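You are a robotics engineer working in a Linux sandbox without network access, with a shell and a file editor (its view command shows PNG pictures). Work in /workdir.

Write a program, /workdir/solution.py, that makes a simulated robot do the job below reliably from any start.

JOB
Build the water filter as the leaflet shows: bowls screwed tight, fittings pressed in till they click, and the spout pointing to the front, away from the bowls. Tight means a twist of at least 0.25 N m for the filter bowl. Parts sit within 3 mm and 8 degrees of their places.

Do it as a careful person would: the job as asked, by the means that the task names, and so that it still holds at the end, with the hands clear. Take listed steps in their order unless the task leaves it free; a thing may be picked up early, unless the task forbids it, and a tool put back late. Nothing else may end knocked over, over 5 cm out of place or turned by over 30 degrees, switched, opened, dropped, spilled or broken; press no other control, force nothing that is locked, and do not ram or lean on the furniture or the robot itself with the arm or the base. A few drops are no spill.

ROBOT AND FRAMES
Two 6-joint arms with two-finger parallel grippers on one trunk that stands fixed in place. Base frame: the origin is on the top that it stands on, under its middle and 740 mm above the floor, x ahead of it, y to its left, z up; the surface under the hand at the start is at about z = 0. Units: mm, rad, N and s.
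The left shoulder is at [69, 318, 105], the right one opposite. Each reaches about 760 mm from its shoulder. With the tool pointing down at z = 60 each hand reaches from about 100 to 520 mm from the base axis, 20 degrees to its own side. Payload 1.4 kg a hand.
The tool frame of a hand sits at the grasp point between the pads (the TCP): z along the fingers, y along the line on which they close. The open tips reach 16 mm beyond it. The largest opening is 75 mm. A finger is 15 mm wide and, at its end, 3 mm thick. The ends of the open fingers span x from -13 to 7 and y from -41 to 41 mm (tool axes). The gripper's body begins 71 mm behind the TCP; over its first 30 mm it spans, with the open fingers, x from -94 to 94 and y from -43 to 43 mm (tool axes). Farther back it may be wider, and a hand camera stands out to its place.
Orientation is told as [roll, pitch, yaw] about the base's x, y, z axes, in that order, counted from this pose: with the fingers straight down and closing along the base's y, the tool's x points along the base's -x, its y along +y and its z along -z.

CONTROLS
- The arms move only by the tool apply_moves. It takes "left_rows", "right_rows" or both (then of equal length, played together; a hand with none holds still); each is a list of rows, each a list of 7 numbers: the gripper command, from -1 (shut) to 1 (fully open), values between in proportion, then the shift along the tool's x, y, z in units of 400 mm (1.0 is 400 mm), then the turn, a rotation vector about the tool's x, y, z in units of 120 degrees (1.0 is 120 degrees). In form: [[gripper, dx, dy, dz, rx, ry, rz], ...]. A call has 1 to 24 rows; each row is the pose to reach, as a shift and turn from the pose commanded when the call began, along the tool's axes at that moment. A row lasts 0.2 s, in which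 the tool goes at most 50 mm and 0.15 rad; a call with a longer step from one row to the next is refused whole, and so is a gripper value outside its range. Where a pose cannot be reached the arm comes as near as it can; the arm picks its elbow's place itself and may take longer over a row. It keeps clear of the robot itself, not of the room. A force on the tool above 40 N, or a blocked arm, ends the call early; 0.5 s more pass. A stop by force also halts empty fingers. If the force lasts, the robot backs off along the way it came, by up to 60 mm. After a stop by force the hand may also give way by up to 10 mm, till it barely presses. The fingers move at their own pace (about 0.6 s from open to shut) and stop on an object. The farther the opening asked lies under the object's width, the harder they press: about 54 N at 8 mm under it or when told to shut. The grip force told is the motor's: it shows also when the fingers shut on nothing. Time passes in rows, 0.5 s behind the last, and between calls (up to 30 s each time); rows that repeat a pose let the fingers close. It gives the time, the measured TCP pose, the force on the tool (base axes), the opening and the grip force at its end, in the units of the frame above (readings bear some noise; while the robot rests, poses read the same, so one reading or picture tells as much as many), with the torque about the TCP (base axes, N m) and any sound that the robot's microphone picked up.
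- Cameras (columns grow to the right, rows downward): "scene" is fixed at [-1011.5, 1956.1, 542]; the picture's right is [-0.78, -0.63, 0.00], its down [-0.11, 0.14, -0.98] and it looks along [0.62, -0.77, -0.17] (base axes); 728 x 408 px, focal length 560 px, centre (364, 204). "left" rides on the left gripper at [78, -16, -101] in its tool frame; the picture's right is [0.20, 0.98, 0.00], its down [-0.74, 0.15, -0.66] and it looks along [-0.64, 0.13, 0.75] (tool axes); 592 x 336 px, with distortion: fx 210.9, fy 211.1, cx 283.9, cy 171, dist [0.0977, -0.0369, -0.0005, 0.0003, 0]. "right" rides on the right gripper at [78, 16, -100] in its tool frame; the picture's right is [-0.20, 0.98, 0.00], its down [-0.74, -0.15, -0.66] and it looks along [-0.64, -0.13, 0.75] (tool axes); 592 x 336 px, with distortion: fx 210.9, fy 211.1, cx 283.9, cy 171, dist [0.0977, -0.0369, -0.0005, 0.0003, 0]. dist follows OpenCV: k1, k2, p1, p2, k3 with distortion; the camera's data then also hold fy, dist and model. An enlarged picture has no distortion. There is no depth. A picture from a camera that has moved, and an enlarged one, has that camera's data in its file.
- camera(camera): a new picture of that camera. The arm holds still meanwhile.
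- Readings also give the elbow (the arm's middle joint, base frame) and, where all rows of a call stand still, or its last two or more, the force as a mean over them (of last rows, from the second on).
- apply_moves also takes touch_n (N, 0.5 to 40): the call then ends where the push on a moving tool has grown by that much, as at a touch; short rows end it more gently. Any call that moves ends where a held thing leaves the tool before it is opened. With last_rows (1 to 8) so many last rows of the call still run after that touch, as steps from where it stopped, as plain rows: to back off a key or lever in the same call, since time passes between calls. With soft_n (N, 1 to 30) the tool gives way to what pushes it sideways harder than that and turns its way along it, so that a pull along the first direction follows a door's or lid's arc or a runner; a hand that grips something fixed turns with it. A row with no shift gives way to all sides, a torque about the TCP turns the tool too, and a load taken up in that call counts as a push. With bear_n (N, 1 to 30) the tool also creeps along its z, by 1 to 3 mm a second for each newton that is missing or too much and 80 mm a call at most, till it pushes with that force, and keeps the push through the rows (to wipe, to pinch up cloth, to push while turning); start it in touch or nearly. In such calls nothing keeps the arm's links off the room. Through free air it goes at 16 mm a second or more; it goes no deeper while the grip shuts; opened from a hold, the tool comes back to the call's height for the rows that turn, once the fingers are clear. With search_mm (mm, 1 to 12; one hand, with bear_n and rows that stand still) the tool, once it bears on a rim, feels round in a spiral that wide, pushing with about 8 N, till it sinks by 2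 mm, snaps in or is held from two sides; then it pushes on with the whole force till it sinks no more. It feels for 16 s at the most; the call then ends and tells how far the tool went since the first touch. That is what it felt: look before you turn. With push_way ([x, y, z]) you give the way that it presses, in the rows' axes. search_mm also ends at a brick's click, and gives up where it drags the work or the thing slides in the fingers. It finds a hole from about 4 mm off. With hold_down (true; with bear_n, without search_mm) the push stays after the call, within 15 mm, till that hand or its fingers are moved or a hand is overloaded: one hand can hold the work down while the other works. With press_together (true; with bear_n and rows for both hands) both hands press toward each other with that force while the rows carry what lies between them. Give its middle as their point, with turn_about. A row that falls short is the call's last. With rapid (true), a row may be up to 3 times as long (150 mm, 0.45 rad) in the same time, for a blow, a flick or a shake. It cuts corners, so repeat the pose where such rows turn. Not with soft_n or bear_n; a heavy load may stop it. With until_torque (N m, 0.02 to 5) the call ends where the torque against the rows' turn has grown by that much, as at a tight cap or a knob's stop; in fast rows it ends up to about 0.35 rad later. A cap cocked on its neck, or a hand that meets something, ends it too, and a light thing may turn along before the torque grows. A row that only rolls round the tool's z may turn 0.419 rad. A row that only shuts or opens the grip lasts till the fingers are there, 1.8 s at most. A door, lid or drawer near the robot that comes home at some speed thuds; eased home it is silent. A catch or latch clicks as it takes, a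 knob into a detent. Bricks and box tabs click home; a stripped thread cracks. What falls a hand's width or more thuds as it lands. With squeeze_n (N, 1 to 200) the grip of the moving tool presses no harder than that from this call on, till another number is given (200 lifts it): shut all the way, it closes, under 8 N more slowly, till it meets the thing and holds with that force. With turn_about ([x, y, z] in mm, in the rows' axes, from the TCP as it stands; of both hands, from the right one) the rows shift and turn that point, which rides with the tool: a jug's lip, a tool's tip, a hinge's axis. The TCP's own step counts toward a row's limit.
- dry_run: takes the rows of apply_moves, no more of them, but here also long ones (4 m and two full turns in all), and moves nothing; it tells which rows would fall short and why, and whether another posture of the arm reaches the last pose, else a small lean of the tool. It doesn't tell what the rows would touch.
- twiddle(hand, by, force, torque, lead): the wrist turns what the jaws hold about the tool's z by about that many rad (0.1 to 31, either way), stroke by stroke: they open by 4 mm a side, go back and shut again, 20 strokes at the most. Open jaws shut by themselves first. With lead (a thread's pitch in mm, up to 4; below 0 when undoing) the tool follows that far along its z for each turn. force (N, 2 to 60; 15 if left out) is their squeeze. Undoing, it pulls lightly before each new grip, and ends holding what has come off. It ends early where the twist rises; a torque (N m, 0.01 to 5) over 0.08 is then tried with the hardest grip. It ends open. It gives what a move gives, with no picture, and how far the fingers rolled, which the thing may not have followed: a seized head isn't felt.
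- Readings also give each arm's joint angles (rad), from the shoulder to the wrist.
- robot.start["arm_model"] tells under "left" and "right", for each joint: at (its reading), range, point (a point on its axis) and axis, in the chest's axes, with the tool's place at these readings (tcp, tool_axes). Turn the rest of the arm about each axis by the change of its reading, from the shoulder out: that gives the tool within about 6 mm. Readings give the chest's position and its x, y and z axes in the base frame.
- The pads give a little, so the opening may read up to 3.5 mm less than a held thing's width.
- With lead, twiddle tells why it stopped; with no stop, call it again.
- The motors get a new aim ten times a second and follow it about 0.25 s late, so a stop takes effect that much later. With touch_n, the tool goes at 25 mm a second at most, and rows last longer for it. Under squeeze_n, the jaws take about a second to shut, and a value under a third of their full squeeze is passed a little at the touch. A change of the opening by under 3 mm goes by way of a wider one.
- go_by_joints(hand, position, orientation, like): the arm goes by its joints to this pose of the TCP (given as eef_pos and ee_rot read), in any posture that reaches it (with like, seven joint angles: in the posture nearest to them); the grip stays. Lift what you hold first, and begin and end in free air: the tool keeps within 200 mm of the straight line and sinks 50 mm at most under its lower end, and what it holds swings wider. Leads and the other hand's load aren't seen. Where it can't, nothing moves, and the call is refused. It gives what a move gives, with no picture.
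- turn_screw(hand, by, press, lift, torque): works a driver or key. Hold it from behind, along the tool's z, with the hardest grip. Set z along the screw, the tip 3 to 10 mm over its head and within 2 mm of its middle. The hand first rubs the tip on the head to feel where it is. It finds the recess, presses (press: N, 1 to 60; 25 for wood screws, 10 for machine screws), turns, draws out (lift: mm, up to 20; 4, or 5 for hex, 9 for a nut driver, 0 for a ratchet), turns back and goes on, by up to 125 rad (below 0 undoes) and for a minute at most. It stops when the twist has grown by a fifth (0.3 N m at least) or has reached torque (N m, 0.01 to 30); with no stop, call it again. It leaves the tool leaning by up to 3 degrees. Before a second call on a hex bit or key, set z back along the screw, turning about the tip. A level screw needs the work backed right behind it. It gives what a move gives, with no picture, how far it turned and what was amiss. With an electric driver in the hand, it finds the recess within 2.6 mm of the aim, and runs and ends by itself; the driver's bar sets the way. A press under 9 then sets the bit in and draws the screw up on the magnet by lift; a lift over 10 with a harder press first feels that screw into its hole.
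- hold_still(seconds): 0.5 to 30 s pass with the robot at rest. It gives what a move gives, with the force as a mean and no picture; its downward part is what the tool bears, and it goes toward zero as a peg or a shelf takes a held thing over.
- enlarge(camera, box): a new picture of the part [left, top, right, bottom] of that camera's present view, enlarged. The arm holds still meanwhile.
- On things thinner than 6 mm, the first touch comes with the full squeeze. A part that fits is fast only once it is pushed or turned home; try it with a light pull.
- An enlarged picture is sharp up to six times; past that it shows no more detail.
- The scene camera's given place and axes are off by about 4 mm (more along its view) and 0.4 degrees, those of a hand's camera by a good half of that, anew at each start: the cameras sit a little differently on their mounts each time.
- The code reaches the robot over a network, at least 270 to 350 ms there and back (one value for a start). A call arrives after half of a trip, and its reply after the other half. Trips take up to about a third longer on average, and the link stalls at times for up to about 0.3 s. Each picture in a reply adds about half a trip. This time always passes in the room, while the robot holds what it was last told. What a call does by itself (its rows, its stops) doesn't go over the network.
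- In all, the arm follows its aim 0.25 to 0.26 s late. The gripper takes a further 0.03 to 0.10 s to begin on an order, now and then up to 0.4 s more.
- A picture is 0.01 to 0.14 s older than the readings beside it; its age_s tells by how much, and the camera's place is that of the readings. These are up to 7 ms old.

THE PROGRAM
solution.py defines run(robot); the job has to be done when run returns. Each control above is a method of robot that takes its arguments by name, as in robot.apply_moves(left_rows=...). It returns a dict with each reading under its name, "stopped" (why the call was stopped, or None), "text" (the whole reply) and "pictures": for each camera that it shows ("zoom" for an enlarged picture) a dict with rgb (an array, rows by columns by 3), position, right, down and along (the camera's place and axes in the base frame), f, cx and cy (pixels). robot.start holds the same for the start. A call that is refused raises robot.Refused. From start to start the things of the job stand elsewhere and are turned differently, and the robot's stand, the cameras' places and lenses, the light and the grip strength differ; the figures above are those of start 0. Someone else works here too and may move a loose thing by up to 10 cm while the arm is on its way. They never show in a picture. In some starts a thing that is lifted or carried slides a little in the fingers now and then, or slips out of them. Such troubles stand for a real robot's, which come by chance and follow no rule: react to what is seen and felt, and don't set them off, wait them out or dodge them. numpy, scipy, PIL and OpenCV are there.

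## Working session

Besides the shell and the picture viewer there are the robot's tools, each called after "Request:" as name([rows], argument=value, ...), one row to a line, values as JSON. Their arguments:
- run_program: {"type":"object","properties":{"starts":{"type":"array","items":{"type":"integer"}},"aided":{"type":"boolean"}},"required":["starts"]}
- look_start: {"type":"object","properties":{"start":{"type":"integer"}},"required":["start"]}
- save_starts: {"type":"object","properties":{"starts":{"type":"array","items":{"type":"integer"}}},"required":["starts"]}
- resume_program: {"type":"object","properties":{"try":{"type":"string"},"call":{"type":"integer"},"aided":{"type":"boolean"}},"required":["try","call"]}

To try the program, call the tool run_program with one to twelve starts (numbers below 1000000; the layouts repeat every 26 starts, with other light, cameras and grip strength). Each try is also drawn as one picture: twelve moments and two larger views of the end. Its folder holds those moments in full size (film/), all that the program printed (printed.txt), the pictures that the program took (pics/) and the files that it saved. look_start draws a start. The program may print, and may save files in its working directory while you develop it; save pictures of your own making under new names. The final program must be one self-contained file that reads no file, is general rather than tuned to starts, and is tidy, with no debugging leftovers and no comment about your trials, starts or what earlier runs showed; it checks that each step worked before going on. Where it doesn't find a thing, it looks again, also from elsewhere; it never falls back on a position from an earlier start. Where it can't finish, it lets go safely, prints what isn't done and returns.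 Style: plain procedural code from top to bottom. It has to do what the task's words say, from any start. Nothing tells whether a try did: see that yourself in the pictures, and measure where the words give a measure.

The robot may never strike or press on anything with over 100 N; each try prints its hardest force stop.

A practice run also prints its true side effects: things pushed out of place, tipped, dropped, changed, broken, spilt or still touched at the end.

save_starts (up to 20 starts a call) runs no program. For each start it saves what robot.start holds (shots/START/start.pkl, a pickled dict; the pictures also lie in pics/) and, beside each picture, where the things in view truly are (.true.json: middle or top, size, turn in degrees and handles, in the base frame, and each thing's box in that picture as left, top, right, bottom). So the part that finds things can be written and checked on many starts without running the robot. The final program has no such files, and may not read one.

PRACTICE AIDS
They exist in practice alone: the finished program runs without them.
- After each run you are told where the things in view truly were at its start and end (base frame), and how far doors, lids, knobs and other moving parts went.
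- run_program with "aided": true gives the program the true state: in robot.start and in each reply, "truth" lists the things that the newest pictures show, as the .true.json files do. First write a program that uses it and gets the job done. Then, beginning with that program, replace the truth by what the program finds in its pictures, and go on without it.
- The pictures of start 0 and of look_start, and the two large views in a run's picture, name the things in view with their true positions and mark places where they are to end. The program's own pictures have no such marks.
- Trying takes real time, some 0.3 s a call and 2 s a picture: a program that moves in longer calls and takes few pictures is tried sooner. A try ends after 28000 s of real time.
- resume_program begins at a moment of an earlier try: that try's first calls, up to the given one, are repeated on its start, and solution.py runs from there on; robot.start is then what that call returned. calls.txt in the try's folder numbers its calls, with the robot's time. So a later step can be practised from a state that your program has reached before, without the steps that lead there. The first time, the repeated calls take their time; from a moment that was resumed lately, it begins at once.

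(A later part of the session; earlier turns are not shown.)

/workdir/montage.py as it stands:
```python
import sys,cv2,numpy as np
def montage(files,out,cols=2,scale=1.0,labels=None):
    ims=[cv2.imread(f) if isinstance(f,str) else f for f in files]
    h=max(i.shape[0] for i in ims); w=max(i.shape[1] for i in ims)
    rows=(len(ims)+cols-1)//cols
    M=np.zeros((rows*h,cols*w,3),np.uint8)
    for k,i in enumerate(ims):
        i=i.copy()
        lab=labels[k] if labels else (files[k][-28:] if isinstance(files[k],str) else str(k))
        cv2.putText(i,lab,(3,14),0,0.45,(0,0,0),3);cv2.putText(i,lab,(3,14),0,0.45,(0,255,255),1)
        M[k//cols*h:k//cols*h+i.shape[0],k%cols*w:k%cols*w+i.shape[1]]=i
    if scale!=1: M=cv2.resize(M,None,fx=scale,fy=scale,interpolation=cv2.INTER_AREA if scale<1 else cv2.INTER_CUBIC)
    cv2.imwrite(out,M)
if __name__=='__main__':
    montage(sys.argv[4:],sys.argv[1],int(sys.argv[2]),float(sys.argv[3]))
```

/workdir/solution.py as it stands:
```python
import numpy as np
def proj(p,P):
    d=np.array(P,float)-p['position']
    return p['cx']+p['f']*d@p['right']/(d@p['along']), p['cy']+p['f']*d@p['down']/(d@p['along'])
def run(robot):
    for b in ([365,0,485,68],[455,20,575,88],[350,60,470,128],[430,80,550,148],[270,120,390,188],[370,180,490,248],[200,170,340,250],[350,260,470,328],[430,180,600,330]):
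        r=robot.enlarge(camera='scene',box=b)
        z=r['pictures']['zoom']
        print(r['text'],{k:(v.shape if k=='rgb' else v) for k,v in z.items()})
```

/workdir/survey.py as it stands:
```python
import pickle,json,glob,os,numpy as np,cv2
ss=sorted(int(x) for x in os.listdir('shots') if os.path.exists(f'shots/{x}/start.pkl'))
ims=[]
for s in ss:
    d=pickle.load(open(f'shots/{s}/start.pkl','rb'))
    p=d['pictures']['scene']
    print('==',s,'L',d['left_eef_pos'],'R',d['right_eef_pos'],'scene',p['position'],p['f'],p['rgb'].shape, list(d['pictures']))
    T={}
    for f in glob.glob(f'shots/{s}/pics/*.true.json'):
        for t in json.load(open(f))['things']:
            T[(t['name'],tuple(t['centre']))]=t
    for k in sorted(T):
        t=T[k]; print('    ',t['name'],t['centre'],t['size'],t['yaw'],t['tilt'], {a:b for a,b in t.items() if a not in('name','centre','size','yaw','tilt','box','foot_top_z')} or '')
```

Request:
run_program(starts=[23])

```text
start 23: the program ran to its end; ended at 4 s after 9 calls; force stops 0; side effects: none; picture: runs/004_start23/film.png
truly, at the start (base frame, mm): filter base middle [386.0, 139.0, 36.0], turned -85.0 degrees; seal ring middle [228.0, 350.0, 23.0], turned 99.0 degrees; sediment cartridge middle [479.0, 360.0, 43.0], turned -165.0 degrees; seal ring middle [241.0, 265.0, 23.0], turned 99.0 degrees; carbon cartridge middle [501.0, 223.0, 43.0], turned -21.0 degrees; seal ring middle [254.0, 180.0, 23.0], turned 99.0 degrees; ceramic cartridge middle [338.0, 360.0, 43.0], turned -75.0 degrees; filter bowl middle [331.0, -118.0, 54.0], turned 107.0 degrees; filter bowl middle [415.0, -80.0, 54.0], turned 80.0 degrees; filter bowl middle [525.0, -144.0, 54.0], turned 98.0 degrees; hose nipple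 middle [146.0, 166.0, 23.0], turned -176.0 degrees; blue knob middle [122.0, 55.0, 17.0], turned 7.0 degrees; red knob middle [205.0, -124.0, 17.0], turned -100.0 degrees; spout middle [257.0, -66.0, 73.0], turned 10.0 degrees; corner post middle [410.0, -210.0, 50.0], turned 90.0 degrees; short rail middle [396.0, -313.0, 7.0], turned 0.0 degrees
truly, at the end (base frame, mm): filter base middle [386.0, 139.0, 36.0], turned -85.0 degrees; seal ring middle [228.0, 350.0, 23.0], turned 99.0 degrees; sediment cartridge middle [479.0, 360.0, 43.0], turned -165.0 degrees; seal ring middle [241.0, 265.0, 23.0], turned 99.0 degrees; carbon cartridge middle [501.0, 223.0, 43.0], turned -21.0 degrees; seal ring middle [254.0, 180.0, 23.0], turned 99.0 degrees; ceramic cartridge middle [338.0, 360.0, 43.0], turned -75.0 degrees; filter bowl middle [331.0, -118.0, 54.0], turned 107.0 degrees; filter bowl middle [415.0, -80.0, 54.0], turned 80.0 degrees; filter bowl middle [525.0, -144.0, 54.0], turned 98.0 degrees; hose nipple middle [146.0, 166.0, 23.0], turned -176.0 degrees; blue knob middle [122.0, 55.0, 17.0], turned 7.0 degrees; red knob middle [205.0, -124.0, 17.0], turned -100.0 degrees; spout middle [257.0, -66.0, 73.0], turned 10.0 degrees; corner post middle [410.0, -210.0, 50.0], turned 90.0 degrees; short rail middle [396.0, -313.0, 7.0], turned 0.0 degrees
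': 3362.9, 'cx': -2.0, 'cy': 1224.0, 'age_s': 0.041, 'rgb': (408, 728, 3)}
6.00 times; it has an f, cx and cy of its own {'position': array([  -7.7, -103.2,  980.8]), 'right': array([ 0.5488, -0.8359,  0.    ]), 'down': array([-0.7574, -0.4973, -0.4231]), 'along': array([ 0.3537,  0.2322, -0.9061]), 'f': 3362.9, 'cx': -542.0, 'cy': 1104.0, 'age_s': 0.023, 'rgb': (408, 728, 3)}
6.00 times; it has an f, cx and cy of its own {'position': array([  -7.7, -103.2,  980.8]), 'right': array([ 0.5488, -0.8359,  0.    ]), 'down': array([-0.7574, -0.4973, -0.4231]), 'along': array([ 0.3537,  0.2322, -0.9061]), 'f': 3362.9, 'cx': 88.0, 'cy': 864.0, 'age_s': 0.051, 'rgb': (408, 728, 3)}
6.00 times; it has an f, cx and cy of its own {'position': array([  -7.7, -103.2,  980.8]), 'right': array([ 0.5488, -0.8359,  0.    ]), 'down': array([-0.7574, -0.4973, -0.4231]), 'along': array([ 0.3537,  0.2322, -0.9061]), 'f': 3362.9, 'cx': -392.0, 'cy': 744.0, 'age_s': 0.032, 'rgb': (408, 728, 3)}
6.00 times; it has an f, cx and cy of its own {'position': array([  -7.7, -103.2,  980.8]), 'right': array([ 0.5488, -0.8359,  0.    ]), 'down': array([-0.7574, -0.4973, -0.4231]), 'along': array([ 0.3537,  0.2322, -0.9061]), 'f': 3362.9, 'cx': 568.0, 'cy': 504.0, 'age_s': 0.037, 'rgb': (408, 728, 3)}
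6.00 times; it has an f, cx and cy of its own {'position': array([  -7.7, -103.2,  980.8]), 'right': array([ 0.5488, -0.8359,  0.    ]), 'down': array([-0.7574, -0.4973, -0.4231]), 'along': array([ 0.3537,  0.2322, -0.9061]), 'f': 3362.9, 'cx': -32.0, 'cy': 144.0, 'age_s': 0.032, 'rgb': (408, 728, 3)}
5.10 times; it has an f, cx and cy of its own {'position': array([  -7.7, -103.2,  980.8]), 'right': array([ 0.5488, -0.8359,  0.    ]), 'down': array([-0.7574, -0.4973, -0.4231]), 'along': array([ 0.3537,  0.2322, -0.9061]), 'f': 2858.5, 'cx': 843.4, 'cy': 173.4, 'age_s': 0.037, 'rgb': (408, 728, 3)}
6.00 times; it has an f, cx and cy of its own {'position': array([  -7.7, -103.2,  980.8]), 'right': array([ 0.5488, -0.8359,  0.    ]), 'down': array([-0.7574, -0.4973, -0.4231]), 'along': array([ 0.3537,  0.2322, -0.9061]), 'f': 3362.9, 'cx': 88.0, 'cy': -336.0, 'age_s': 0.028, 'rgb': (408, 728, 3)}
2.72 times; it has an f, cx and cy of its own {'position': array([  -7.7, -103.2,  980.8]), 'right': array([ 0.5488, -0.8359,  0.    ]), 'down': array([-0.7574, -0.4973, -0.4231]), 'along': array([ 0.3537,  0.2322, -0.9061]), 'f': 1524.5, 'cx': -46.7, 'cy': 65.3, 'age_s': 0.033, 'rgb': (408, 728, 3)}
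```

```bash
cd /workdir; ls runs/004_start23 runs/004_start23/pics; python3 montage.py tmp/m.png 2 1 runs/004_start23/pics/00[1-6]_*.png;python3 montage.py tmp/m2.png 2 1 runs/004_start23/pics/00[7-9]_*.png
```

```text
runs/004_start23:
calls.txt
film
film.png
pics
printed.txt
solution.py

runs/004_start23/pics:
000_left.json
000_left.png
000_right.json
000_right.png
000_scene.json
000_scene.png
001_zoom.json
001_zoom.png
002_zoom.json
002_zoom.png
003_zoom.json
003_zoom.png
004_zoom.json
004_zoom.png
005_zoom.json
005_zoom.png
006_zoom.json
006_zoom.png
007_zoom.json
007_zoom.png
008_zoom.json
008_zoom.png
009_zoom.json
009_zoom.png
```

View /workdir/tmp/m.png

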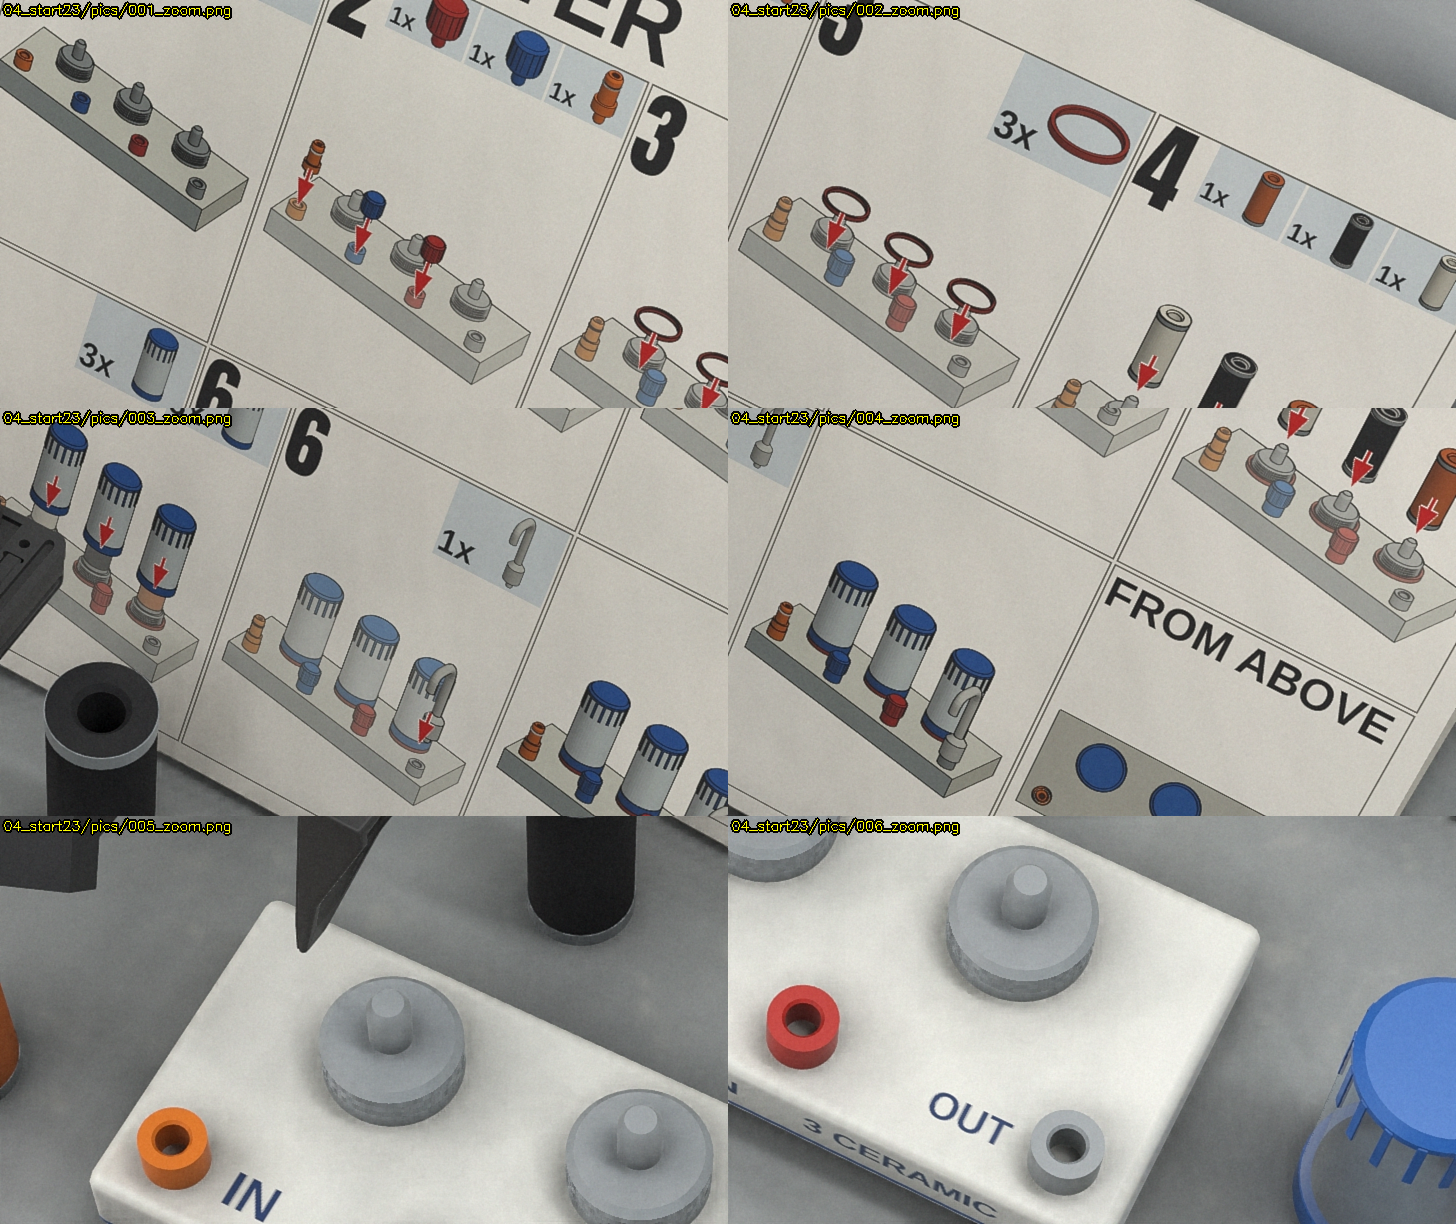

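View /workdir/tmp/m2.png

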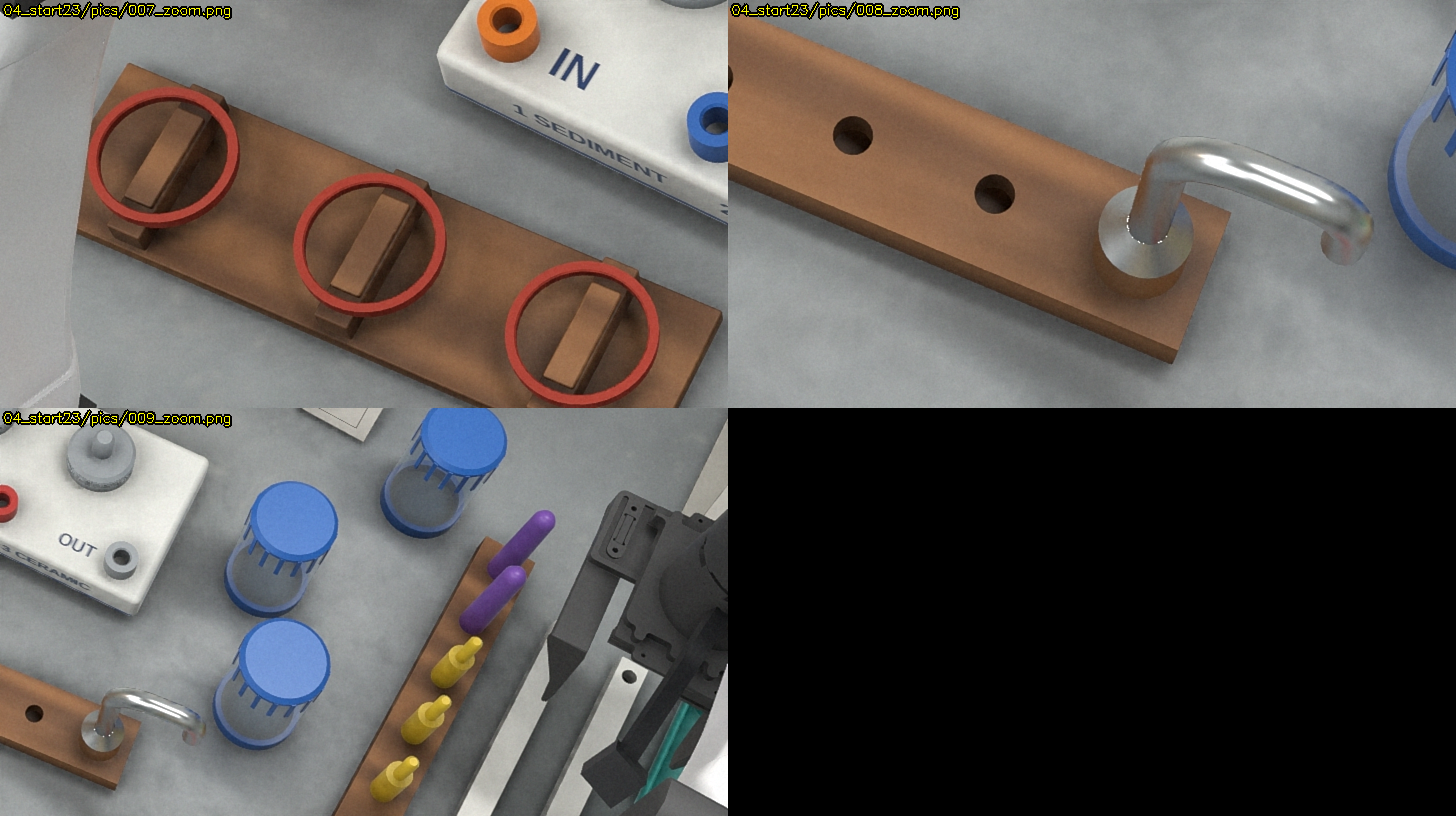

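```bash
cd /workdir; cat > kin0.py <<'E'
import pickle,json,glob,os,numpy as np
from scipy.spatial.transform import Rotation as Rot
np.set_printoptions(precision=2,suppress=True,linewidth=150)
def fk(m,q,upto=7):
    R=np.eye(3);t=np.zeros(3);pts=[];axs=[]
    for i in range(7):
        a=np.array(m['axis'][i]);p=np.array(m['point'][i])
        pts.append(R@p+t);axs.append(R@a)
        if i==2: continue
        r=Rot.from_rotvec(a/np.linalg.norm(a)*(q[i]-m['at'][i])).as_matrix()
        t=t+R@(p-r@p);R=R@r
    return R@np.array(m['tcp'])+t,R@np.array(m['tool_axes']).T,np.array(pts),np.array(axs)
for s in (0,1,3,21):
    d=pickle.load(open(f'shots/{s}/start.pkl','rb'))
    for h in('left','right'):
        m=d['arm_model'][h]
        p,R,pts,axs=fk(m,[0,0,0,np.pi/2,np.pi/2,np.pi/2,0])
        print(s,h,p,R.round(3).tolist())
        if s==0: print(np.hstack([pts,axs]))
    print(d['chest position'],d['chest axes'],[ (d['pictures'][h]['f'],d['pictures'][h]['cx'],d['pictures'][h]['cy'],d['pictures'][h]['dist']) for h in('left','right')])
E
python3 kin0.py; python3 survey.py | awk '/^== 25/,0' | grep -E "==|base|spout|bowl"
```

```text
0 left [280.95 300.    83.7 ] [[-1.0, -0.0, 0.0], [-0.0, 1.0, 0.0], [-0.0, 0.0, -1.0]]
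[[ 60.   300.   -40.9    0.     0.    -1.  ]
 [ 79.99 299.94  -0.    -0.     1.     0.  ]
 [ 79.99 299.94  -0.     0.     0.     0.  ]
 [ 80.   300.01 264.06  -0.     1.    -0.  ]
 [325.   299.96 324.04  -0.     1.    -0.  ]
 [364.48 299.95 250.06   1.     0.     0.  ]
 [325.   299.98 214.74  -0.    -0.     1.  ]]
0 right [ 281.   -299.96   83.73] [[-1.0, -0.0, -0.0], [-0.0, 1.0, -0.0], [0.0, -0.0, -1.0]]
[[  60.   -300.    -40.9     0.      0.      1.  ]
 [  80.   -299.99    0.     -0.      1.      0.  ]
 [  80.   -299.99    0.      0.      0.      0.  ]
 [  79.99 -299.97  264.04   -0.      1.      0.  ]
 [ 325.02 -299.94  323.96   -0.      1.     -0.  ]
 [ 364.49 -300.    249.97   -1.     -0.      0.  ]
 [ 325.04 -300.03  214.74   -0.     -0.     -1.  ]]
[-0.1, 0.1, 105.0] [[1.0, 0.0, 0.0], [0.0, 1.0, 0.0], [0.0, 0.0, 1.0]] [(210.9, 283.9, 171.0, array([ 0.1 , -0.04, -0.  ,  0.  ,  0.  ])), (210.9, 283.9, 171.0, array([ 0.1 , -0.04, -0.  ,  0.  ,  0.  ]))]
1 left [280.99 299.96  83.78] [[-1.0, 0.0, 0.0], [0.0, 1.0, -0.0], [-0.0, 0.0, -1.0]]
1 right [ 280.94 -300.03   83.73] [[-1.0, -0.0, 0.0], [-0.0, 1.0, -0.0], [-0.0, 0.0, -1.0]]
[0.1, 0.1, 105.0] [[1.0, 0.0, 0.0], [0.0, 1.0, 0.0], [0.0, 0.0, 1.0]] [(210.9, 283.9, 171.0, array([ 0.1 , -0.04, -0.  ,  0.  ,  0.  ])), (210.9, 283.9, 171.0, array([ 0.1 , -0.04, -0.  ,  0.  ,  0.  ]))]
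3 left [280.98 299.98  83.72] [[-1.0, 0.0, -0.0], [-0.0, 1.0, -0.0], [-0.0, -0.0, -1.0]]
3 right [ 280.96 -300.     83.69] [[-1.0, 0.0, -0.0], [0.0, 1.0, -0.0], [0.0, -0.0, -1.0]]
[-0.0, 0.2, 105.0] [[1.0, 0.0, 0.0], [0.0, 1.0, 0.0], [0.0, 0.0, 1.0]] [(210.9, 283.9, 171.0, array([ 0.1 , -0.04, -0.  ,  0.  ,  0.  ])), (210.9, 283.9, 171.0, array([ 0.1 , -0.04, -0.  ,  0.  ,  0.  ]))]
21 left [281.02 300.03  83.76] [[-1.0, -0.0, -0.0], [-0.0, 1.0, -0.0], [0.0, -0.0, -1.0]]
21 right [ 280.96 -300.02   83.69] [[-1.0, -0.0, -0.0], [0.0, 1.0, 0.0], [0.0, 0.0, -1.0]]
[0.1, 0.1, 105.1] [[1.0, 0.0, 0.0], [0.0, 1.0, 0.0], [0.0, 0.0, 1.0]] [(210.9, 283.9, 171.0, array([ 0.1 , -0.04, -0.  ,  0.  ,  0.  ])), (210.9, 283.9, 171.0, array([ 0.1 , -0.04, -0.  ,  0.  ,  0.  ]))]
== 25 L [187.6, 630.7, 112.1] R [398.2, -293.4, 122.1] scene [-242.3 -555.4  463.1] 560.5 (408, 728, 3) ['scene', 'right', 'left']
     filter base [357.0, 317.0, 36.0] [310.0, 120.0, 72.0] -90.0 0 
     filter bowl [321.0, 95.0, 54.0] [55.0, 55.0, 107.0] 90.0 0 
     filter bowl [416.0, 108.0, 54.0] [55.0, 55.0, 107.0] 85.0 0 
     filter bowl [540.0, 75.0, 54.0] [55.0, 55.0, 107.0] 73.0 0 
     spout [253.0, 92.0, 73.0] [27.0, 72.0, 131.0] -1.0 0 
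== 26 L [186.0, 627.7, 98.7] R [397.2, -295.5, 124.0] scene [-878.6 1308.   810.9] 560.5 (408, 728, 3) ['scene', 'right', 'left']
     filter base [454.0, 325.0, 36.0] [310.0, 120.0, 72.0] -87.0 0 
     filter bowl [311.0, 137.0, 54.0] [55.0, 55.0, 107.0] 87.0 0 
     filter bowl [423.0, 88.0, 54.0] [55.0, 55.0, 107.0] 90.0 0 
     filter bowl [543.0, 88.0, 54.0] [55.0, 55.0, 107.0] 116.0 0 
     spout [223.0, 124.0, 73.0] [27.0, 72.0, 131.0] -1.0 0 
== 27 L [397.3, 293.4, 111.8] R [399.3, -294.4, 120.7] scene [ -71.5 -217.1 1311.5] 560.5 (408, 728, 3) ['scene', 'right', 'left']
     filter base [450.0, 97.0, 36.0] [310.0, 120.0, 72.0] -84.0 0 
     filter bowl [306.0, -191.0, 54.0] [55.0, 55.0, 107.0] 71.0 0 
     filter bowl [406.0, -180.0, 54.0] [55.0, 55.0, 107.0] 107.0 0 
     filter bowl [490.0, -134.0, 54.0] [55.0, 55.0, 107.0] 76.0 0 
     spout [238.0, -130.0, 73.0] [27.0, 72.0, 131.0] 0.0 0 
```

```bash
cd /workdir
cat > lib0.py <<'E'
import pickle,time
import numpy as np, cv2
from scipy.spatial.transform import Rotation as Rot
np.set_printoptions(precision=2,suppress=True,linewidth=160)
R0=np.diag([-1.,1,-1])
SIDE={'left':1,'right':-1}
LO=np.array([-2.583,-1.535,0.035,-1.535,0.035,-2.059]);HI=np.array([3.019,2.059,3.054,1.535,3.106,2.059])
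def rv(v): return Rot.from_rotvec(v).as_matrix()
def rx(a): return rv([a,0,0])
def ry(a): return rv([0,a,0])
def rz(a): return rv([0,0,a])
def pose(R,p):
    T=np.eye(4);T[:3,:3]=R;T[:3,3]=p;return T
def inv(T): return pose(T[:3,:3].T,-T[:3,:3].T@T[:3,3])
def vec(R): return Rot.from_matrix(R).as_rotvec()
def tool(p,yaw=0,lean=0,side=0):
    return pose(rz(np.radians(yaw))@ry(-np.radians(lean))@rx(np.radians(side))@R0,p)
def fk(h,q):
    s=SIDE[h]
    A=rz(-s*q[0]);S=np.array([60,300*s,105.])+A@[20,0,0]
    E=S+A@ry(q[1])@[0,0,264.]
    W=E+A@ry(q[1]+q[2]-np.pi/2)@[245,0,60.]
    B=A@ry(q[1]+q[2]+q[3]-np.pi)
    C=W+B@[0,0,-74.]
    R=B@rx(s*(q[4]-np.pi/2))@rz(s*q[5])@R0
    return pose(R,C+R@[44,0,166.3])
def ik(h,T):
    s=SIDE[h];R=T[:3,:3];C=T[:3,3]-R@[44,0,166.3]-[60,300*s,105]
    a=np.arctan2(C[1],C[0])
    M=rz(-a)@R@R0
    th,b,c=Rot.from_matrix(M).as_euler('YXZ')
    r=np.hypot(C[0],C[1])-20+74*np.sin(th);z=C[2]+74*np.cos(th)
    L=np.hypot(245,60);d=np.hypot(r,z)
    k=(d*d-264**2-L*L)/(2*264*L)
    if abs(k)>1: return None
    e=np.arccos(k);q2=np.arctan2(r,z)-np.arctan2(L*np.sin(e),264+L*k)
    q3=e+np.arctan2(60,245)
    q=np.array([-s*a,q2,q3,th+np.pi-q2-q3,np.pi/2+s*b,s*c])
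    if (q<LO).any() or (q>HI).any(): return None
    return q
def read(r,h):
    return pose(Rot.from_euler('xyz',r[h+'_ee_rot']).as_matrix()@R0,r[h+'_eef_pos'])
def joints(r,h): return np.delete(np.array(r[h+'_joint angles']),2)
G={}
def init(robot):
    G['robot']=robot;G['r']=robot.start
    G['cmd']={h:read(robot.start,h) for h in SIDE};G['grip']={h:1. for h in SIDE};G['log']=[]
def row(h,T,g=None):
    D=inv(G['cmd'][h])@T
    return [G['grip'][h] if g is None else g]+list(D[:3,3]/400)+list(vec(D[:3,:3])/np.radians(120))
def line(A,B,step=40,turn=0.13):
    w=vec(A[:3,:3].T@B[:3,:3]);n=int(max(1,np.ceil(np.linalg.norm(B[:3,3]-A[:3,3])/step),np.ceil(np.linalg.norm(w)/turn)))
    return [pose(A[:3,:3]@rv(w*k/n),A[:3,3]+(B[:3,3]-A[:3,3])*k/n) for k in range(1,n+1)]
def play(h,Ts,**kw):
    for i in range(0,len(Ts),24):
        c=Ts[i:i+24]
        r=G['robot'].apply_moves(**{h+'_rows':[[float(v) for v in row(h,T)] for T in c]},**kw)
        G['cmd'][h]=c[-1];G['r']=r
        if r['stopped']:
            print('STOP',r['stopped']);G['cmd'][h]=read(r,h);break
    return r
def move(h,T,step=40,**kw): return play(h,line(G['cmd'][h],T,step),**kw)
def jmove(h,T):
    qa=ik(h,G['cmd'][h]);qb=ik(h,T)
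    if qb is None: print('unreachable');return None
    if qa is None: qa=joints(G['r'],h)
    n=1
    while True:
        Ts=[fk(h,qa+(qb-qa)*k/n) for k in range(n+1)];Ts[0]=G['cmd'][h]
        if all(len(line(a,b,45,0.14))==1 for a,b in zip(Ts,Ts[1:])) or n>100: break
        n+=1
    return play(h,Ts[1:])
def brief(r): return {k:v for k,v in r.items() if k not in('pictures','text')}
E
cat > exp1.py <<'E'
def run(robot):
    init(robot)
    h='left'
    print(np.abs(fk(h,joints(robot.start,h))-read(robot.start,h)).max(0))
    t=time.time()
    r=move(h,tool([380,250,200],-10,25))
    print(time.time()-t,r['text'],list(r['pictures']))
    print(r.get('truth',[None])[:2])
    for k in range(2):
        t=time.time();r=robot.hold_still(seconds=0.5);print(time.time()-t,r['time'],r['left_eef_pos'],r['left_ee_rot'])
    t=time.time();r=robot.camera(camera='left');print(time.time()-t,r['text'],list(r))
    print(robot.dry_run(left_rows=[[1,0,0,-0.5,0,0,0]]))
    for T in (tool([360,150,200],0,20),tool([360,150,200],90,0,-20),tool([360,150,200],-90,0,20),tool([300,150,250],-30,70)):
        r=jmove(h,T)
        if r is None: continue
        print('cmd',T[:3,3],'read',read(r,h)[:3,3],np.degrees(vec(read(r,h)[:3,:3]@T[:3,:3].T)),r['left_force'],r['time'])
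        p=robot.start['pictures']['scene'];c=T[:3,3]-T[:3,2]*70;d=c-p['position']
        u,v=p['cx']+p['f']*d@p['right']/(d@p['along']), p['cy']+p['f']*d@p['down']/(d@p['along'])
        w=p['f']*260/np.linalg.norm(d)
        robot.enlarge(camera='scene',box=[int(max(0,u-w)),int(max(0,v-w*.56)),int(min(728,u+w)),int(min(408,v+w*.56))])
E
cat lib0.py exp1.py > solution.py
```

```text
(no output)
```

Request:
run_program(starts=[12], aided=true)

```text
start 12: the program ran to its end; ended at 21 s after 13 calls; force stops 0; side effects: none; picture: runs/005_start12/film.png
truly, at the start (base frame, mm): filter base middle [397.0, 166.0, 36.0], turned -98.0 degrees; seal ring middle [247.0, 336.0, 23.0], turned 90.0 degrees; sediment cartridge middle [554.0, 393.0, 43.0], turned -53.0 degrees; seal ring middle [247.0, 250.0, 23.0], turned 90.0 degrees; carbon cartridge middle [409.0, 379.0, 43.0], turned -4.0 degrees; seal ring middle [247.0, 164.0, 23.0], turned 90.0 degrees; ceramic cartridge middle [344.0, 396.0, 43.0], turned 171.0 degrees; filter bowl middle [321.0, -128.0, 54.0], turned 118.0 degrees; filter bowl middle [405.0, -114.0, 54.0], turned 80.0 degrees; filter bowl middle [494.0, -121.0, 54.0], turned -173.0 degrees; hose nipple middle [256.0, -144.0, 23.0], turned -97.0 degrees; blue knob middle [158.0, 249.0, 17.0], turned 38.0 degrees; red knob middle [155.0, 195.0, 17.0], turned 169.0 degrees; corner post middle [410.0, -210.0, 50.0], turned 90.0 degrees; short rail middle [396.0, -313.0, 7.0], turned 0.0 degrees; short rail middle [396.0, -266.0, 7.0], turned 0.0 degrees
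truly, at the end (base frame, mm): filter base middle [397.0, 166.0, 36.0], turned -98.0 degrees; seal ring middle [247.0, 336.0, 23.0], turned 90.0 degrees; sediment cartridge middle [554.0, 393.0, 43.0], turned -53.0 degrees; seal ring middle [247.0, 250.0, 23.0], turned 90.0 degrees; carbon cartridge middle [409.0, 379.0, 43.0], turned -4.0 degrees; seal ring middle [247.0, 164.0, 23.0], turned 90.0 degrees; ceramic cartridge middle [344.0, 396.0, 43.0], turned 171.0 degrees; filter bowl middle [321.0, -128.0, 54.0], turned 118.0 degrees; filter bowl middle [405.0, -114.0, 54.0], turned 80.0 degrees; filter bowl middle [494.0, -121.0, 54.0], turned -173.0 degrees; hose nipple middle [256.0, -144.0, 23.0], turned -97.0 degrees; blue knob middle [158.0, 249.0, 17.0], turned 38.0 degrees; red knob middle [155.0, 195.0, 17.0], turned 169.0 degrees; spout middle [160.0, -85.0, 11.0], turned 0.0 degrees; corner post middle [410.0, -210.0, 50.0], turned 90.0 degrees; short rail middle [396.0, -313.0, 7.0], turned 0.0 degrees
20.0, 72.0], 'yaw': -98.0, 'tilt': 0, 'foot_top_z': [0.0, 72.0]}, {'name': 'seal ring', 'centre': [247.0, 336.0, 23.0], 'size': [55.0, 55.0, 5.0], 'yaw': 90.0, 'tilt': 0, 'foot_top_z': [20.0, 25.0]}, {'name': 'sediment cartridge', 'centre': [554.0, 393.0, 43.0], 'size': [36.0, 36.0, 85.0], 'yaw': -53.0, 'tilt': 0, 'foot_top_z': [0.0, 85.0]}, {'name': 'seal ring', 'centre': [247.0, 250.0, 23.0], 'size': [55.0, 55.0, 5.0], 'yaw': 90.0, 'tilt': 0, 'foot_top_z': [20.0, 25.0]}, {'name': 'carbon cartridge', 'centre': [409.0, 379.0, 43.0], 'size': [36.0, 36.0, 85.0], 'yaw': -4.0, 'tilt': 0, 'foot_top_z': [0.0, 85.0]}, {'name': 'seal ring', 'centre': [247.0, 164.0, 23.0], 'size': [55.0, 55.0, 5.0], 'yaw': 90.0, 'tilt': 0, 'foot_top_z': [20.0, 25.0]}, {'name': 'ceramic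 cartridge', 'centre': [344.0, 396.0, 43.0], 'size': [36.0, 36.0, 85.0], 'yaw': 171.0, 'tilt': 0, 'foot_top_z': [0.0, 85.0]}, {'name': 'filter bowl', 'centre': [321.0, -128.0, 54.0], 'size': [55.0, 55.0, 107.0], 'yaw': 118.0, 'tilt': 0, 'foot_top_z': [0.0, 107.0]}, {'name': 'filter bowl', 'centre': [405.0, -114.0, 54.0], 'size': [55.0, 55.0, 107.0], 'yaw': 80.0, 'tilt': 0, 'foot_top_z': [0.0, 107.0]}, {'name': 'filter bowl', 'centre': [494.0, -121.0, 54.0], 'size': [55.0, 55.0, 107.0], 'yaw': -173.0, 'tilt': 0, 'foot_top_z': [0.0, 107.0]}, {'name': 'hose nipple', 'centre': [256.0, -144.0, 23.0], 'size': [21.0, 21.0, 46.0], 'yaw': -97.0, 'tilt': 0, 'foot_top_z': [0.0, 46.0]}, {'name': 'blue knob', 'centre': [158.0, 249.0, 17.0], 'size': [26.0, 26.0, 33.0], 'yaw': 38.0, 'tilt': 0, 'foot_top_z': [0.0, 33.0]}, {'name': 'red knob', 'centre': [155.0, 195.0, 17.0], 'size': [26.0, 26.0, 33.0], 'yaw': 169.0, 'tilt': 0, 'foot_top_z': [0.0, 33.0]}, {'name': 'corner post', 'centre': [410.0, -210.0, 50.0], 'size': [16.0, 16.0, 85.0], 'yaw': 90.0, 'tilt': 0, 'foot_top_z': [7.0, 92.0]}, {'name': 'short rail', 'centre': [396.0, -313.0, 7.0], 'size': [188.0, 18.0, 14.0], 'yaw': 0.0, 'tilt': 0, 'foot_top_z': [0.0, 14.0]}, {'name': 'short rail', 'centre': [396.0, -266.0, 7.0], 'size': [188.0, 18.0, 14.0], 'yaw': 0.0, 'tilt': 0, 'foot_top_z': [0.0, 14.0]}], 'pictures': {}}
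cmd [360. 150. 200.] read [359.7 147.7 199.1] [-1.25 -0.37 -3.26] [-3.7, 1.1, -4.0] 6.7
cmd [360. 150. 200.] read [358.4 148.8 197.9] [ 1.39  0.78 -2.5 ] [2.9, -3.0, 2.8] 10.6
cmd [360. 150. 200.] read [355.9 150.2 197.5] [-1.9   0.31  2.27] [-2.2, 2.3, -3.3] 16.6
cmd [300. 150. 250.] read [298.4 153.4 250.3] [ 2.49  0.08 -0.17] [-0.4, -1.5, 2.6] 20.3
```

```bash
cd /workdir; cut -c1-900 runs/005_start12/printed.txt | head -60; ls runs/005_start12/pics | grep png | tr '\n' ' '; cut -c1-150 runs/005_start12/calls.txt; python3 montage.py tmp/m.png 2 1 runs/005_start12/pics/*_zoom.png
```

```text
[0.   0.   0.   0.17]
1.2421212196350098 time: 1.5
left_eef_pos: [378.8, 250.7, 200.8]
left_ee_rot: [-0.014, -0.416, -0.155]
left_force: [2.5, 0.8, 4.3]
left_moment: [0.0, 0.0, 0.05]
left_width: 74.9
left_gripper_force: 0.0
left_joint angles: [0.147, 0.014, 0.0, 1.518, 1.194, 1.553, -0.009]
left_elbow: [82.9, 297.0, 368.9]
right_eef_pos: [398.8, -293.8, 121.2]
right_ee_rot: [0.012, 0.017, -0.007]
right_force: [0.3, -0.9, 0.6]
right_moment: [0.03, 0.02, -0.02]
right_width: 74.9
right_gripper_force: 0.0
right_joint angles: [0.01, 0.452, 0.0, 1.286, 1.421, 1.559, 0.017]
right_elbow: [195.1, -299.1, 341.9]
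left joints allow a turn about the tool's z of: [2.094, -2.094]
chest position: [0.1, -0.1, 105.1]
chest axes: [[1.0, 0.0001, 0.0], [-0.0001, 1.0, 0.0], [0.0, 0.0, 1.0]] []
[{'name': 'filter base', 'centre': [397.0, 166.0, 36.0], 'size': [310.0, 120.0, 72.0], 'yaw': -98.0, 'tilt': 0, 'foot_top_z': [0.0, 72.0]}, {'name': 'seal ring', 'centre': [247.0, 336.0, 23.0], 'size': [55.0, 55.0, 5.0], 'yaw': 90.0, 'tilt': 0, 'foot_top_z': [20.0, 25.0]}]
0.9485094547271729 2.9 [380.7, 250.3, 198.7] [-0.014, -0.422, -0.155]
1.0451834201812744 4.3 [380.6, 250.2, 198.6] [-0.014, -0.422, -0.157]
1.1348788738250732 taken ['stopped', 'text', 'taken', 'truth', 'pictures']
{'stopped': None, 'text': 'left hand would fall short: row 1 (row 1: joint 4 at its end (1 is at the shoulder); short by 107.0 mm and 0.0 rad; no clear posture reaches the last pose from here; it does with the tool turned by [-0.087, -0.524, 0.0] rad about the base axes)', 'left hand would fall short': 'row 1 (row 1: joint 4 at its end (1 is at the shoulder); short by 107.0 mm and 0.0 rad; no clear posture reaches the last pose from here; it does with the tool turned by [-0.087, -0.524, 0.0] rad about the base axes)', 'truth': [{'name': 'filter base', 'centre': [397.0, 166.0, 36.0], 'size': [310.0, 120.0, 72.0], 'yaw': -98.0, 'tilt': 0, 'foot_top_z': [0.0, 72.0]}, {'name': 'seal ring', 'centre': [247.0, 336.0, 23.0], 'size': [55.0, 55.0, 5.0], 'yaw': 90.0, 'tilt': 0, 'foot_top_z': [20.0, 25.0]}, {'name': 'sediment cartridge', 'centre': [554.0, 393.0, 43.0], 'size': [36.0, 36.0, 85.0], 'y
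cmd [360. 150. 200.] read [359.7 147.7 199.1] [-1.25 -0.37 -3.26] [-3.7, 1.1, -4.0] 6.7
cmd [360. 150. 200.] read [358.4 148.8 197.9] [ 1.39  0.78 -2.5 ] [2.9, -3.0, 2.8] 10.6
cmd [360. 150. 200.] read [355.9 150.2 197.5] [-1.9   0.31  2.27] [-2.2, 2.3, -3.3] 16.6
cmd [300. 150. 250.] read [298.4 153.4 250.3] [ 2.49  0.08 -0.17] [-0.4, -1.5, 2.6] 20.3
000_left.png 000_right.png 000_scene.png 004_left.png 008_zoom.png 011_zoom.png 014_zoom.png 016_zoom.png 1 1.5 s apply_moves
2 2.9 s hold_still
3 4.3 s hold_still
4 4.6 s camera
5 5.2 s dry_run
6 6.7 s apply_moves
7 7.1 s enlarge
8 10.6 s apply_moves
9 11.0 s enlarge
10 16.6 s apply_moves
11 17.0 s enlarge
12 20.3 s apply_moves
13 20.7 s enlarge
```

View /workdir/tmp/m.png

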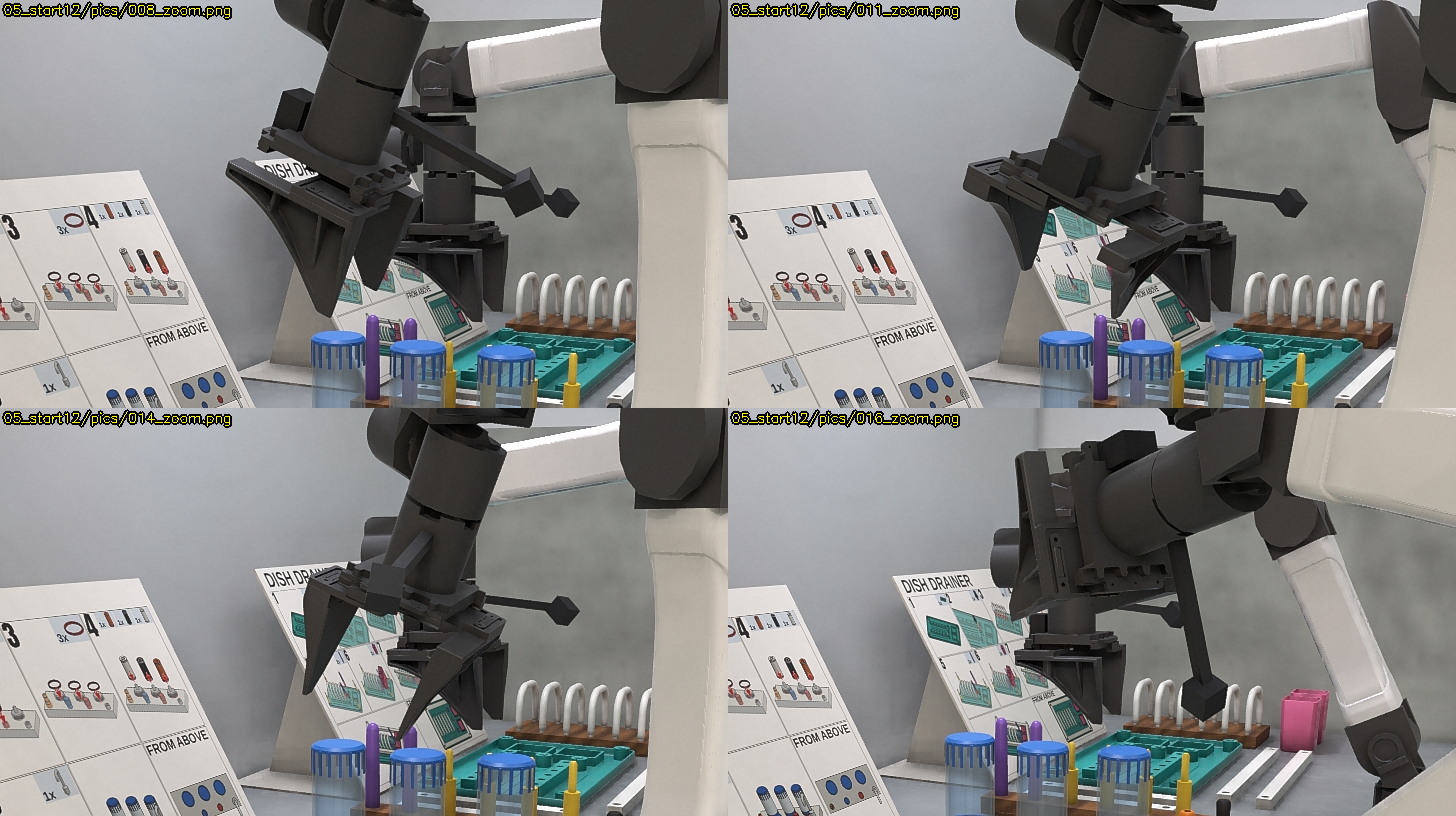

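```bash
cd /workdir; cat > exp2.py <<'E'
def run(robot):
    init(robot)
    h='left';out=[]
    p=robot.start['pictures']['scene']
    def zoom(c,half,name):
        d=np.array(c)-p['position']
        u,v=p['cx']+p['f']*d@p['right']/(d@p['along']), p['cy']+p['f']*d@p['down']/(d@p['along'])
        w=max(61,p['f']*half/np.linalg.norm(d))
        u=np.clip(u,w,728-w);v=np.clip(v,w*.56,408-w*.56)
        r=robot.enlarge(camera='scene',box=[int(u-w),int(v-w*.56),int(u+w),int(v+w*.56)])
        out.append((name,c,r['pictures']['zoom'],read(G['r'],h)))
    jmove(h,tool([330,420,300],20,50))
    tr=robot.start['truth']
    for t in tr:
        if t['name']=='filter base':
            a=np.radians(t['yaw'])
            for s in(-110,-40,40,110): zoom(np.array(t['centre'])+s*np.array([np.cos(a),np.sin(a),0]),60,'base')
        elif any(k in t['name'] for k in('knob','nipple','cartridge','spout','bowl','ring')): zoom(t['centre'],max(t['size'])*1.05,t['name'])
    pickle.dump((out,tr),open('out.pkl','wb'))
E
cat lib0.py exp2.py > solution.py
```

```text
(no output)
```

Request:
run_program(starts=[1,2], aided=true)

```text
start 1: the program ran to its end; ended at 11 s after 18 calls; force stops 0; side effects: none; picture: runs/006_start1/film.png
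truly, at the start (base frame, mm): filter base middle [450.0, 97.0, 36.0], turned -84.0 degrees; seal ring middle [208.0, 310.0, 23.0], turned 96.0 degrees; sediment cartridge middle [425.0, 373.0, 43.0], turned 42.0 degrees; seal ring middle [218.0, 224.0, 23.0], turned 96.0 degrees; carbon cartridge middle [330.0, 285.0, 43.0], turned -50.0 degrees; seal ring middle [227.0, 139.0, 23.0], turned 96.0 degrees; ceramic cartridge middle [558.0, 303.0, 43.0], turned 84.0 degrees; filter bowl middle [306.0, -191.0, 54.0], turned 71.0 degrees; filter bowl middle [406.0, -180.0, 54.0], turned 107.0 degrees; filter bowl middle [490.0, -134.0, 54.0], turned 76.0 degrees; hose nipple middle [184.0, -25.0, 23.0], turned 154.0 degrees; blue knob middle [134.0, -100.0, 17.0], turned 115.0 degrees; red knob middle [309.0, 16.0, 17.0], turned 68.0 degrees; spout middle [238.0, -130.0, 73.0], turned 0.0 degrees; corner post middle [410.0, -260.0, 50.0], turned 90.0 degrees; glass peg middle [454.0, -260.0, 60.0], turned 90.0 degrees
truly, at the end (base frame, mm): filter base middle [450.0, 97.0, 36.0], turned -84.0 degrees; seal ring middle [208.0, 310.0, 23.0], turned 96.0 degrees; sediment cartridge middle [425.0, 373.0, 43.0], turned 42.0 degrees; seal ring middle [218.0, 224.0, 23.0], turned 96.0 degrees; carbon cartridge middle [330.0, 285.0, 43.0], turned -50.0 degrees; seal ring middle [227.0, 139.0, 23.0], turned 96.0 degrees; ceramic cartridge middle [558.0, 303.0, 43.0], turned 84.0 degrees; filter bowl middle [306.0, -191.0, 54.0], turned 71.0 degrees; filter bowl middle [406.0, -180.0, 54.0], turned 107.0 degrees; filter bowl middle [490.0, -134.0, 54.0], turned 76.0 degrees; hose nipple middle [184.0, -25.0, 23.0], turned 154.0 degrees; blue knob middle [134.0, -100.0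, 17.0], turned 115.0 degrees; red knob middle [309.0, 16.0, 17.0], turned 68.0 degrees; spout middle [238.0, -130.0, 73.0], turned 0.0 degrees; corner post middle [410.0, -260.0, 50.0], turned 90.0 degrees; glass peg middle [454.0, -260.0, 60.0], turned 90.0 degrees

start 2: the program ran to its end; ended at 10 s after 16 calls; force stops 0; side effects: none; picture: runs/006_start2/film.png
truly, at the start (base frame, mm): filter base middle [443.0, 110.0, 36.0], turned 98.0 degrees; seal ring middle [209.0, 309.0, 23.0], turned 87.0 degrees; sediment cartridge middle [366.0, 309.0, 43.0], turned 78.0 degrees; seal ring middle [205.0, 223.0, 23.0], turned 87.0 degrees; carbon cartridge middle [497.0, 323.0, 43.0], turned -154.0 degrees; seal ring middle [200.0, 137.0, 23.0], turned 87.0 degrees; ceramic cartridge middle [299.0, 335.0, 43.0], turned -64.0 degrees; filter bowl middle [332.0, -155.0, 54.0], turned 101.0 degrees; filter bowl middle [418.0, -105.0, 54.0], turned 80.0 degrees; filter bowl middle [501.0, -165.0, 54.0], turned 102.0 degrees; hose nipple middle [311.0, 13.0, 23.0], turned -78.0 degrees; red knob middle [136.0, -145.0, 17.0], turned -171.0 degrees; corner post middle [410.0, -260.0, 50.0], turned 90.0 degrees; glass peg middle [454.0, -260.0, 60.0], turned 90.0 degrees; corner post middle [366.0, -260.0, 50.0], turned 90.0 degrees; corner post middle [322.0, -260.0, 50.0], turned 90.0 degrees
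truly, at the end (base frame, mm): filter base middle [443.0, 110.0, 36.0], turned 98.0 degrees; seal ring middle [209.0, 309.0, 23.0], turned 87.0 degrees; sediment cartridge middle [366.0, 309.0, 43.0], turned 78.0 degrees; seal ring middle [205.0, 223.0, 23.0], turned 87.0 degrees; carbon cartridge middle [497.0, 323.0, 43.0], turned -154.0 degrees; seal ring middle [200.0, 137.0, 23.0], turned 87.0 degrees; ceramic cartridge middle [299.0, 335.0, 43.0], turned -64.0 degrees; filter bowl middle [332.0, -155.0, 54.0], turned 101.0 degrees; filter bowl middle [418.0, -105.0, 54.0], turned 80.0 degrees; filter bowl middle [501.0, -165.0, 54.0], turned 102.0 degrees; hose nipple middle [311.0, 13.0, 23.0], turned -78.0 degrees; blue knob middle [162.0, 60.0, 17.0], turned -62.0 degrees; spout middle [254.0, -143.0, 73.0], turned 6.0 degrees; corner post middle [410.0, -260.0, 50.0], turned 90.0 degrees; glass peg middle [454.0, -260.0, 60.0], turned 90.0 degrees; corner post middle [366.0, -260.0, 50.0], turned 90.0 degrees
```

```bash
cd /workdir; cat > rect.py <<'E'
import pickle,sys,numpy as np,cv2
from montage import montage
def proj(p,P):
    d=P-p['position'];z=d@p['along']
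    return np.stack([p['cx']+p['f']*(d@p['right'])/z,p['cy']+p['f']*(d@p['down'])/z],-1)
def rect(p,o,eu,ev,ur,vr,s,grid=5,lab=10):
    U,V=np.meshgrid(np.arange(ur[0],ur[1],1/s),np.arange(vr[1],vr[0],-1/s))
    uv=proj(p,o+U[...,None]*eu+V[...,None]*ev).astype(np.float32)-0.5
    im=cv2.remap(np.ascontiguousarray(p['rgb'][...,::-1]),uv[...,0],uv[...,1],cv2.INTER_CUBIC)
    for u in range(int(np.ceil(ur[0]/grid))*grid,int(ur[1]),grid):
        for v in range(int(np.ceil(vr[0]/grid))*grid,int(vr[1]),grid):
            x,y=int(round((u-ur[0])*s)),int(round((vr[1]-v)*s))
            cv2.circle(im,(x,y),1,(0,255,0) if u and v else (255,0,255),-1)
    for v in range(int(np.ceil(vr[0]/lab))*lab,int(vr[1]),lab): cv2.putText(im,str(v),(0,int((vr[1]-v)*s)+4),0,0.4,(0,255,255),1)
    for u in range(int(np.ceil(ur[0]/lab))*lab,int(ur[1]),lab): cv2.putText(im,str(u),(int((u-ur[0])*s)-8,im.shape[0]-3),0,0.4,(0,255,255),1)
    return im
def side(p,c,ur,vr,s):
    o=np.array([c[0],c[1],0.]);d=o-p['position'];d[2]=0;d/=np.linalg.norm(d)
    return rect(p,o,np.array([d[1],-d[0],0]),np.array([0,0,1.]),ur,vr,s)
if __name__=='__main__':
    o1,_=pickle.load(open('runs/006_start1/out.pkl','rb'));o2,_=pickle.load(open('runs/006_start2/out.pkl','rb'))
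    g=lambda o,n,k=0:[x for x in o if n in x[0]][k]
    ims=[side(x[2],x[1],(-24,24),(-8,56),9) for x in (g(o1,'nipple'),g(o1,'blue'),g(o2,'nipple'))]
    cv2.imwrite('tmp/m.png',np.hstack(ims))
    ims=[side(x[2],x[1],r,(-15,145),5) for x,r in ((g(o2,'ceramic'),(-30,30)),(g(o2,'sedim'),(-30,30)),(g(o2,'bowl',0),(-42,42)),(g(o1,'spout'),(-50,50)))]
    cv2.imwrite('tmp/m2.png',np.hstack(ims))
E
python3 rect.py
```

```text
(no output)
```

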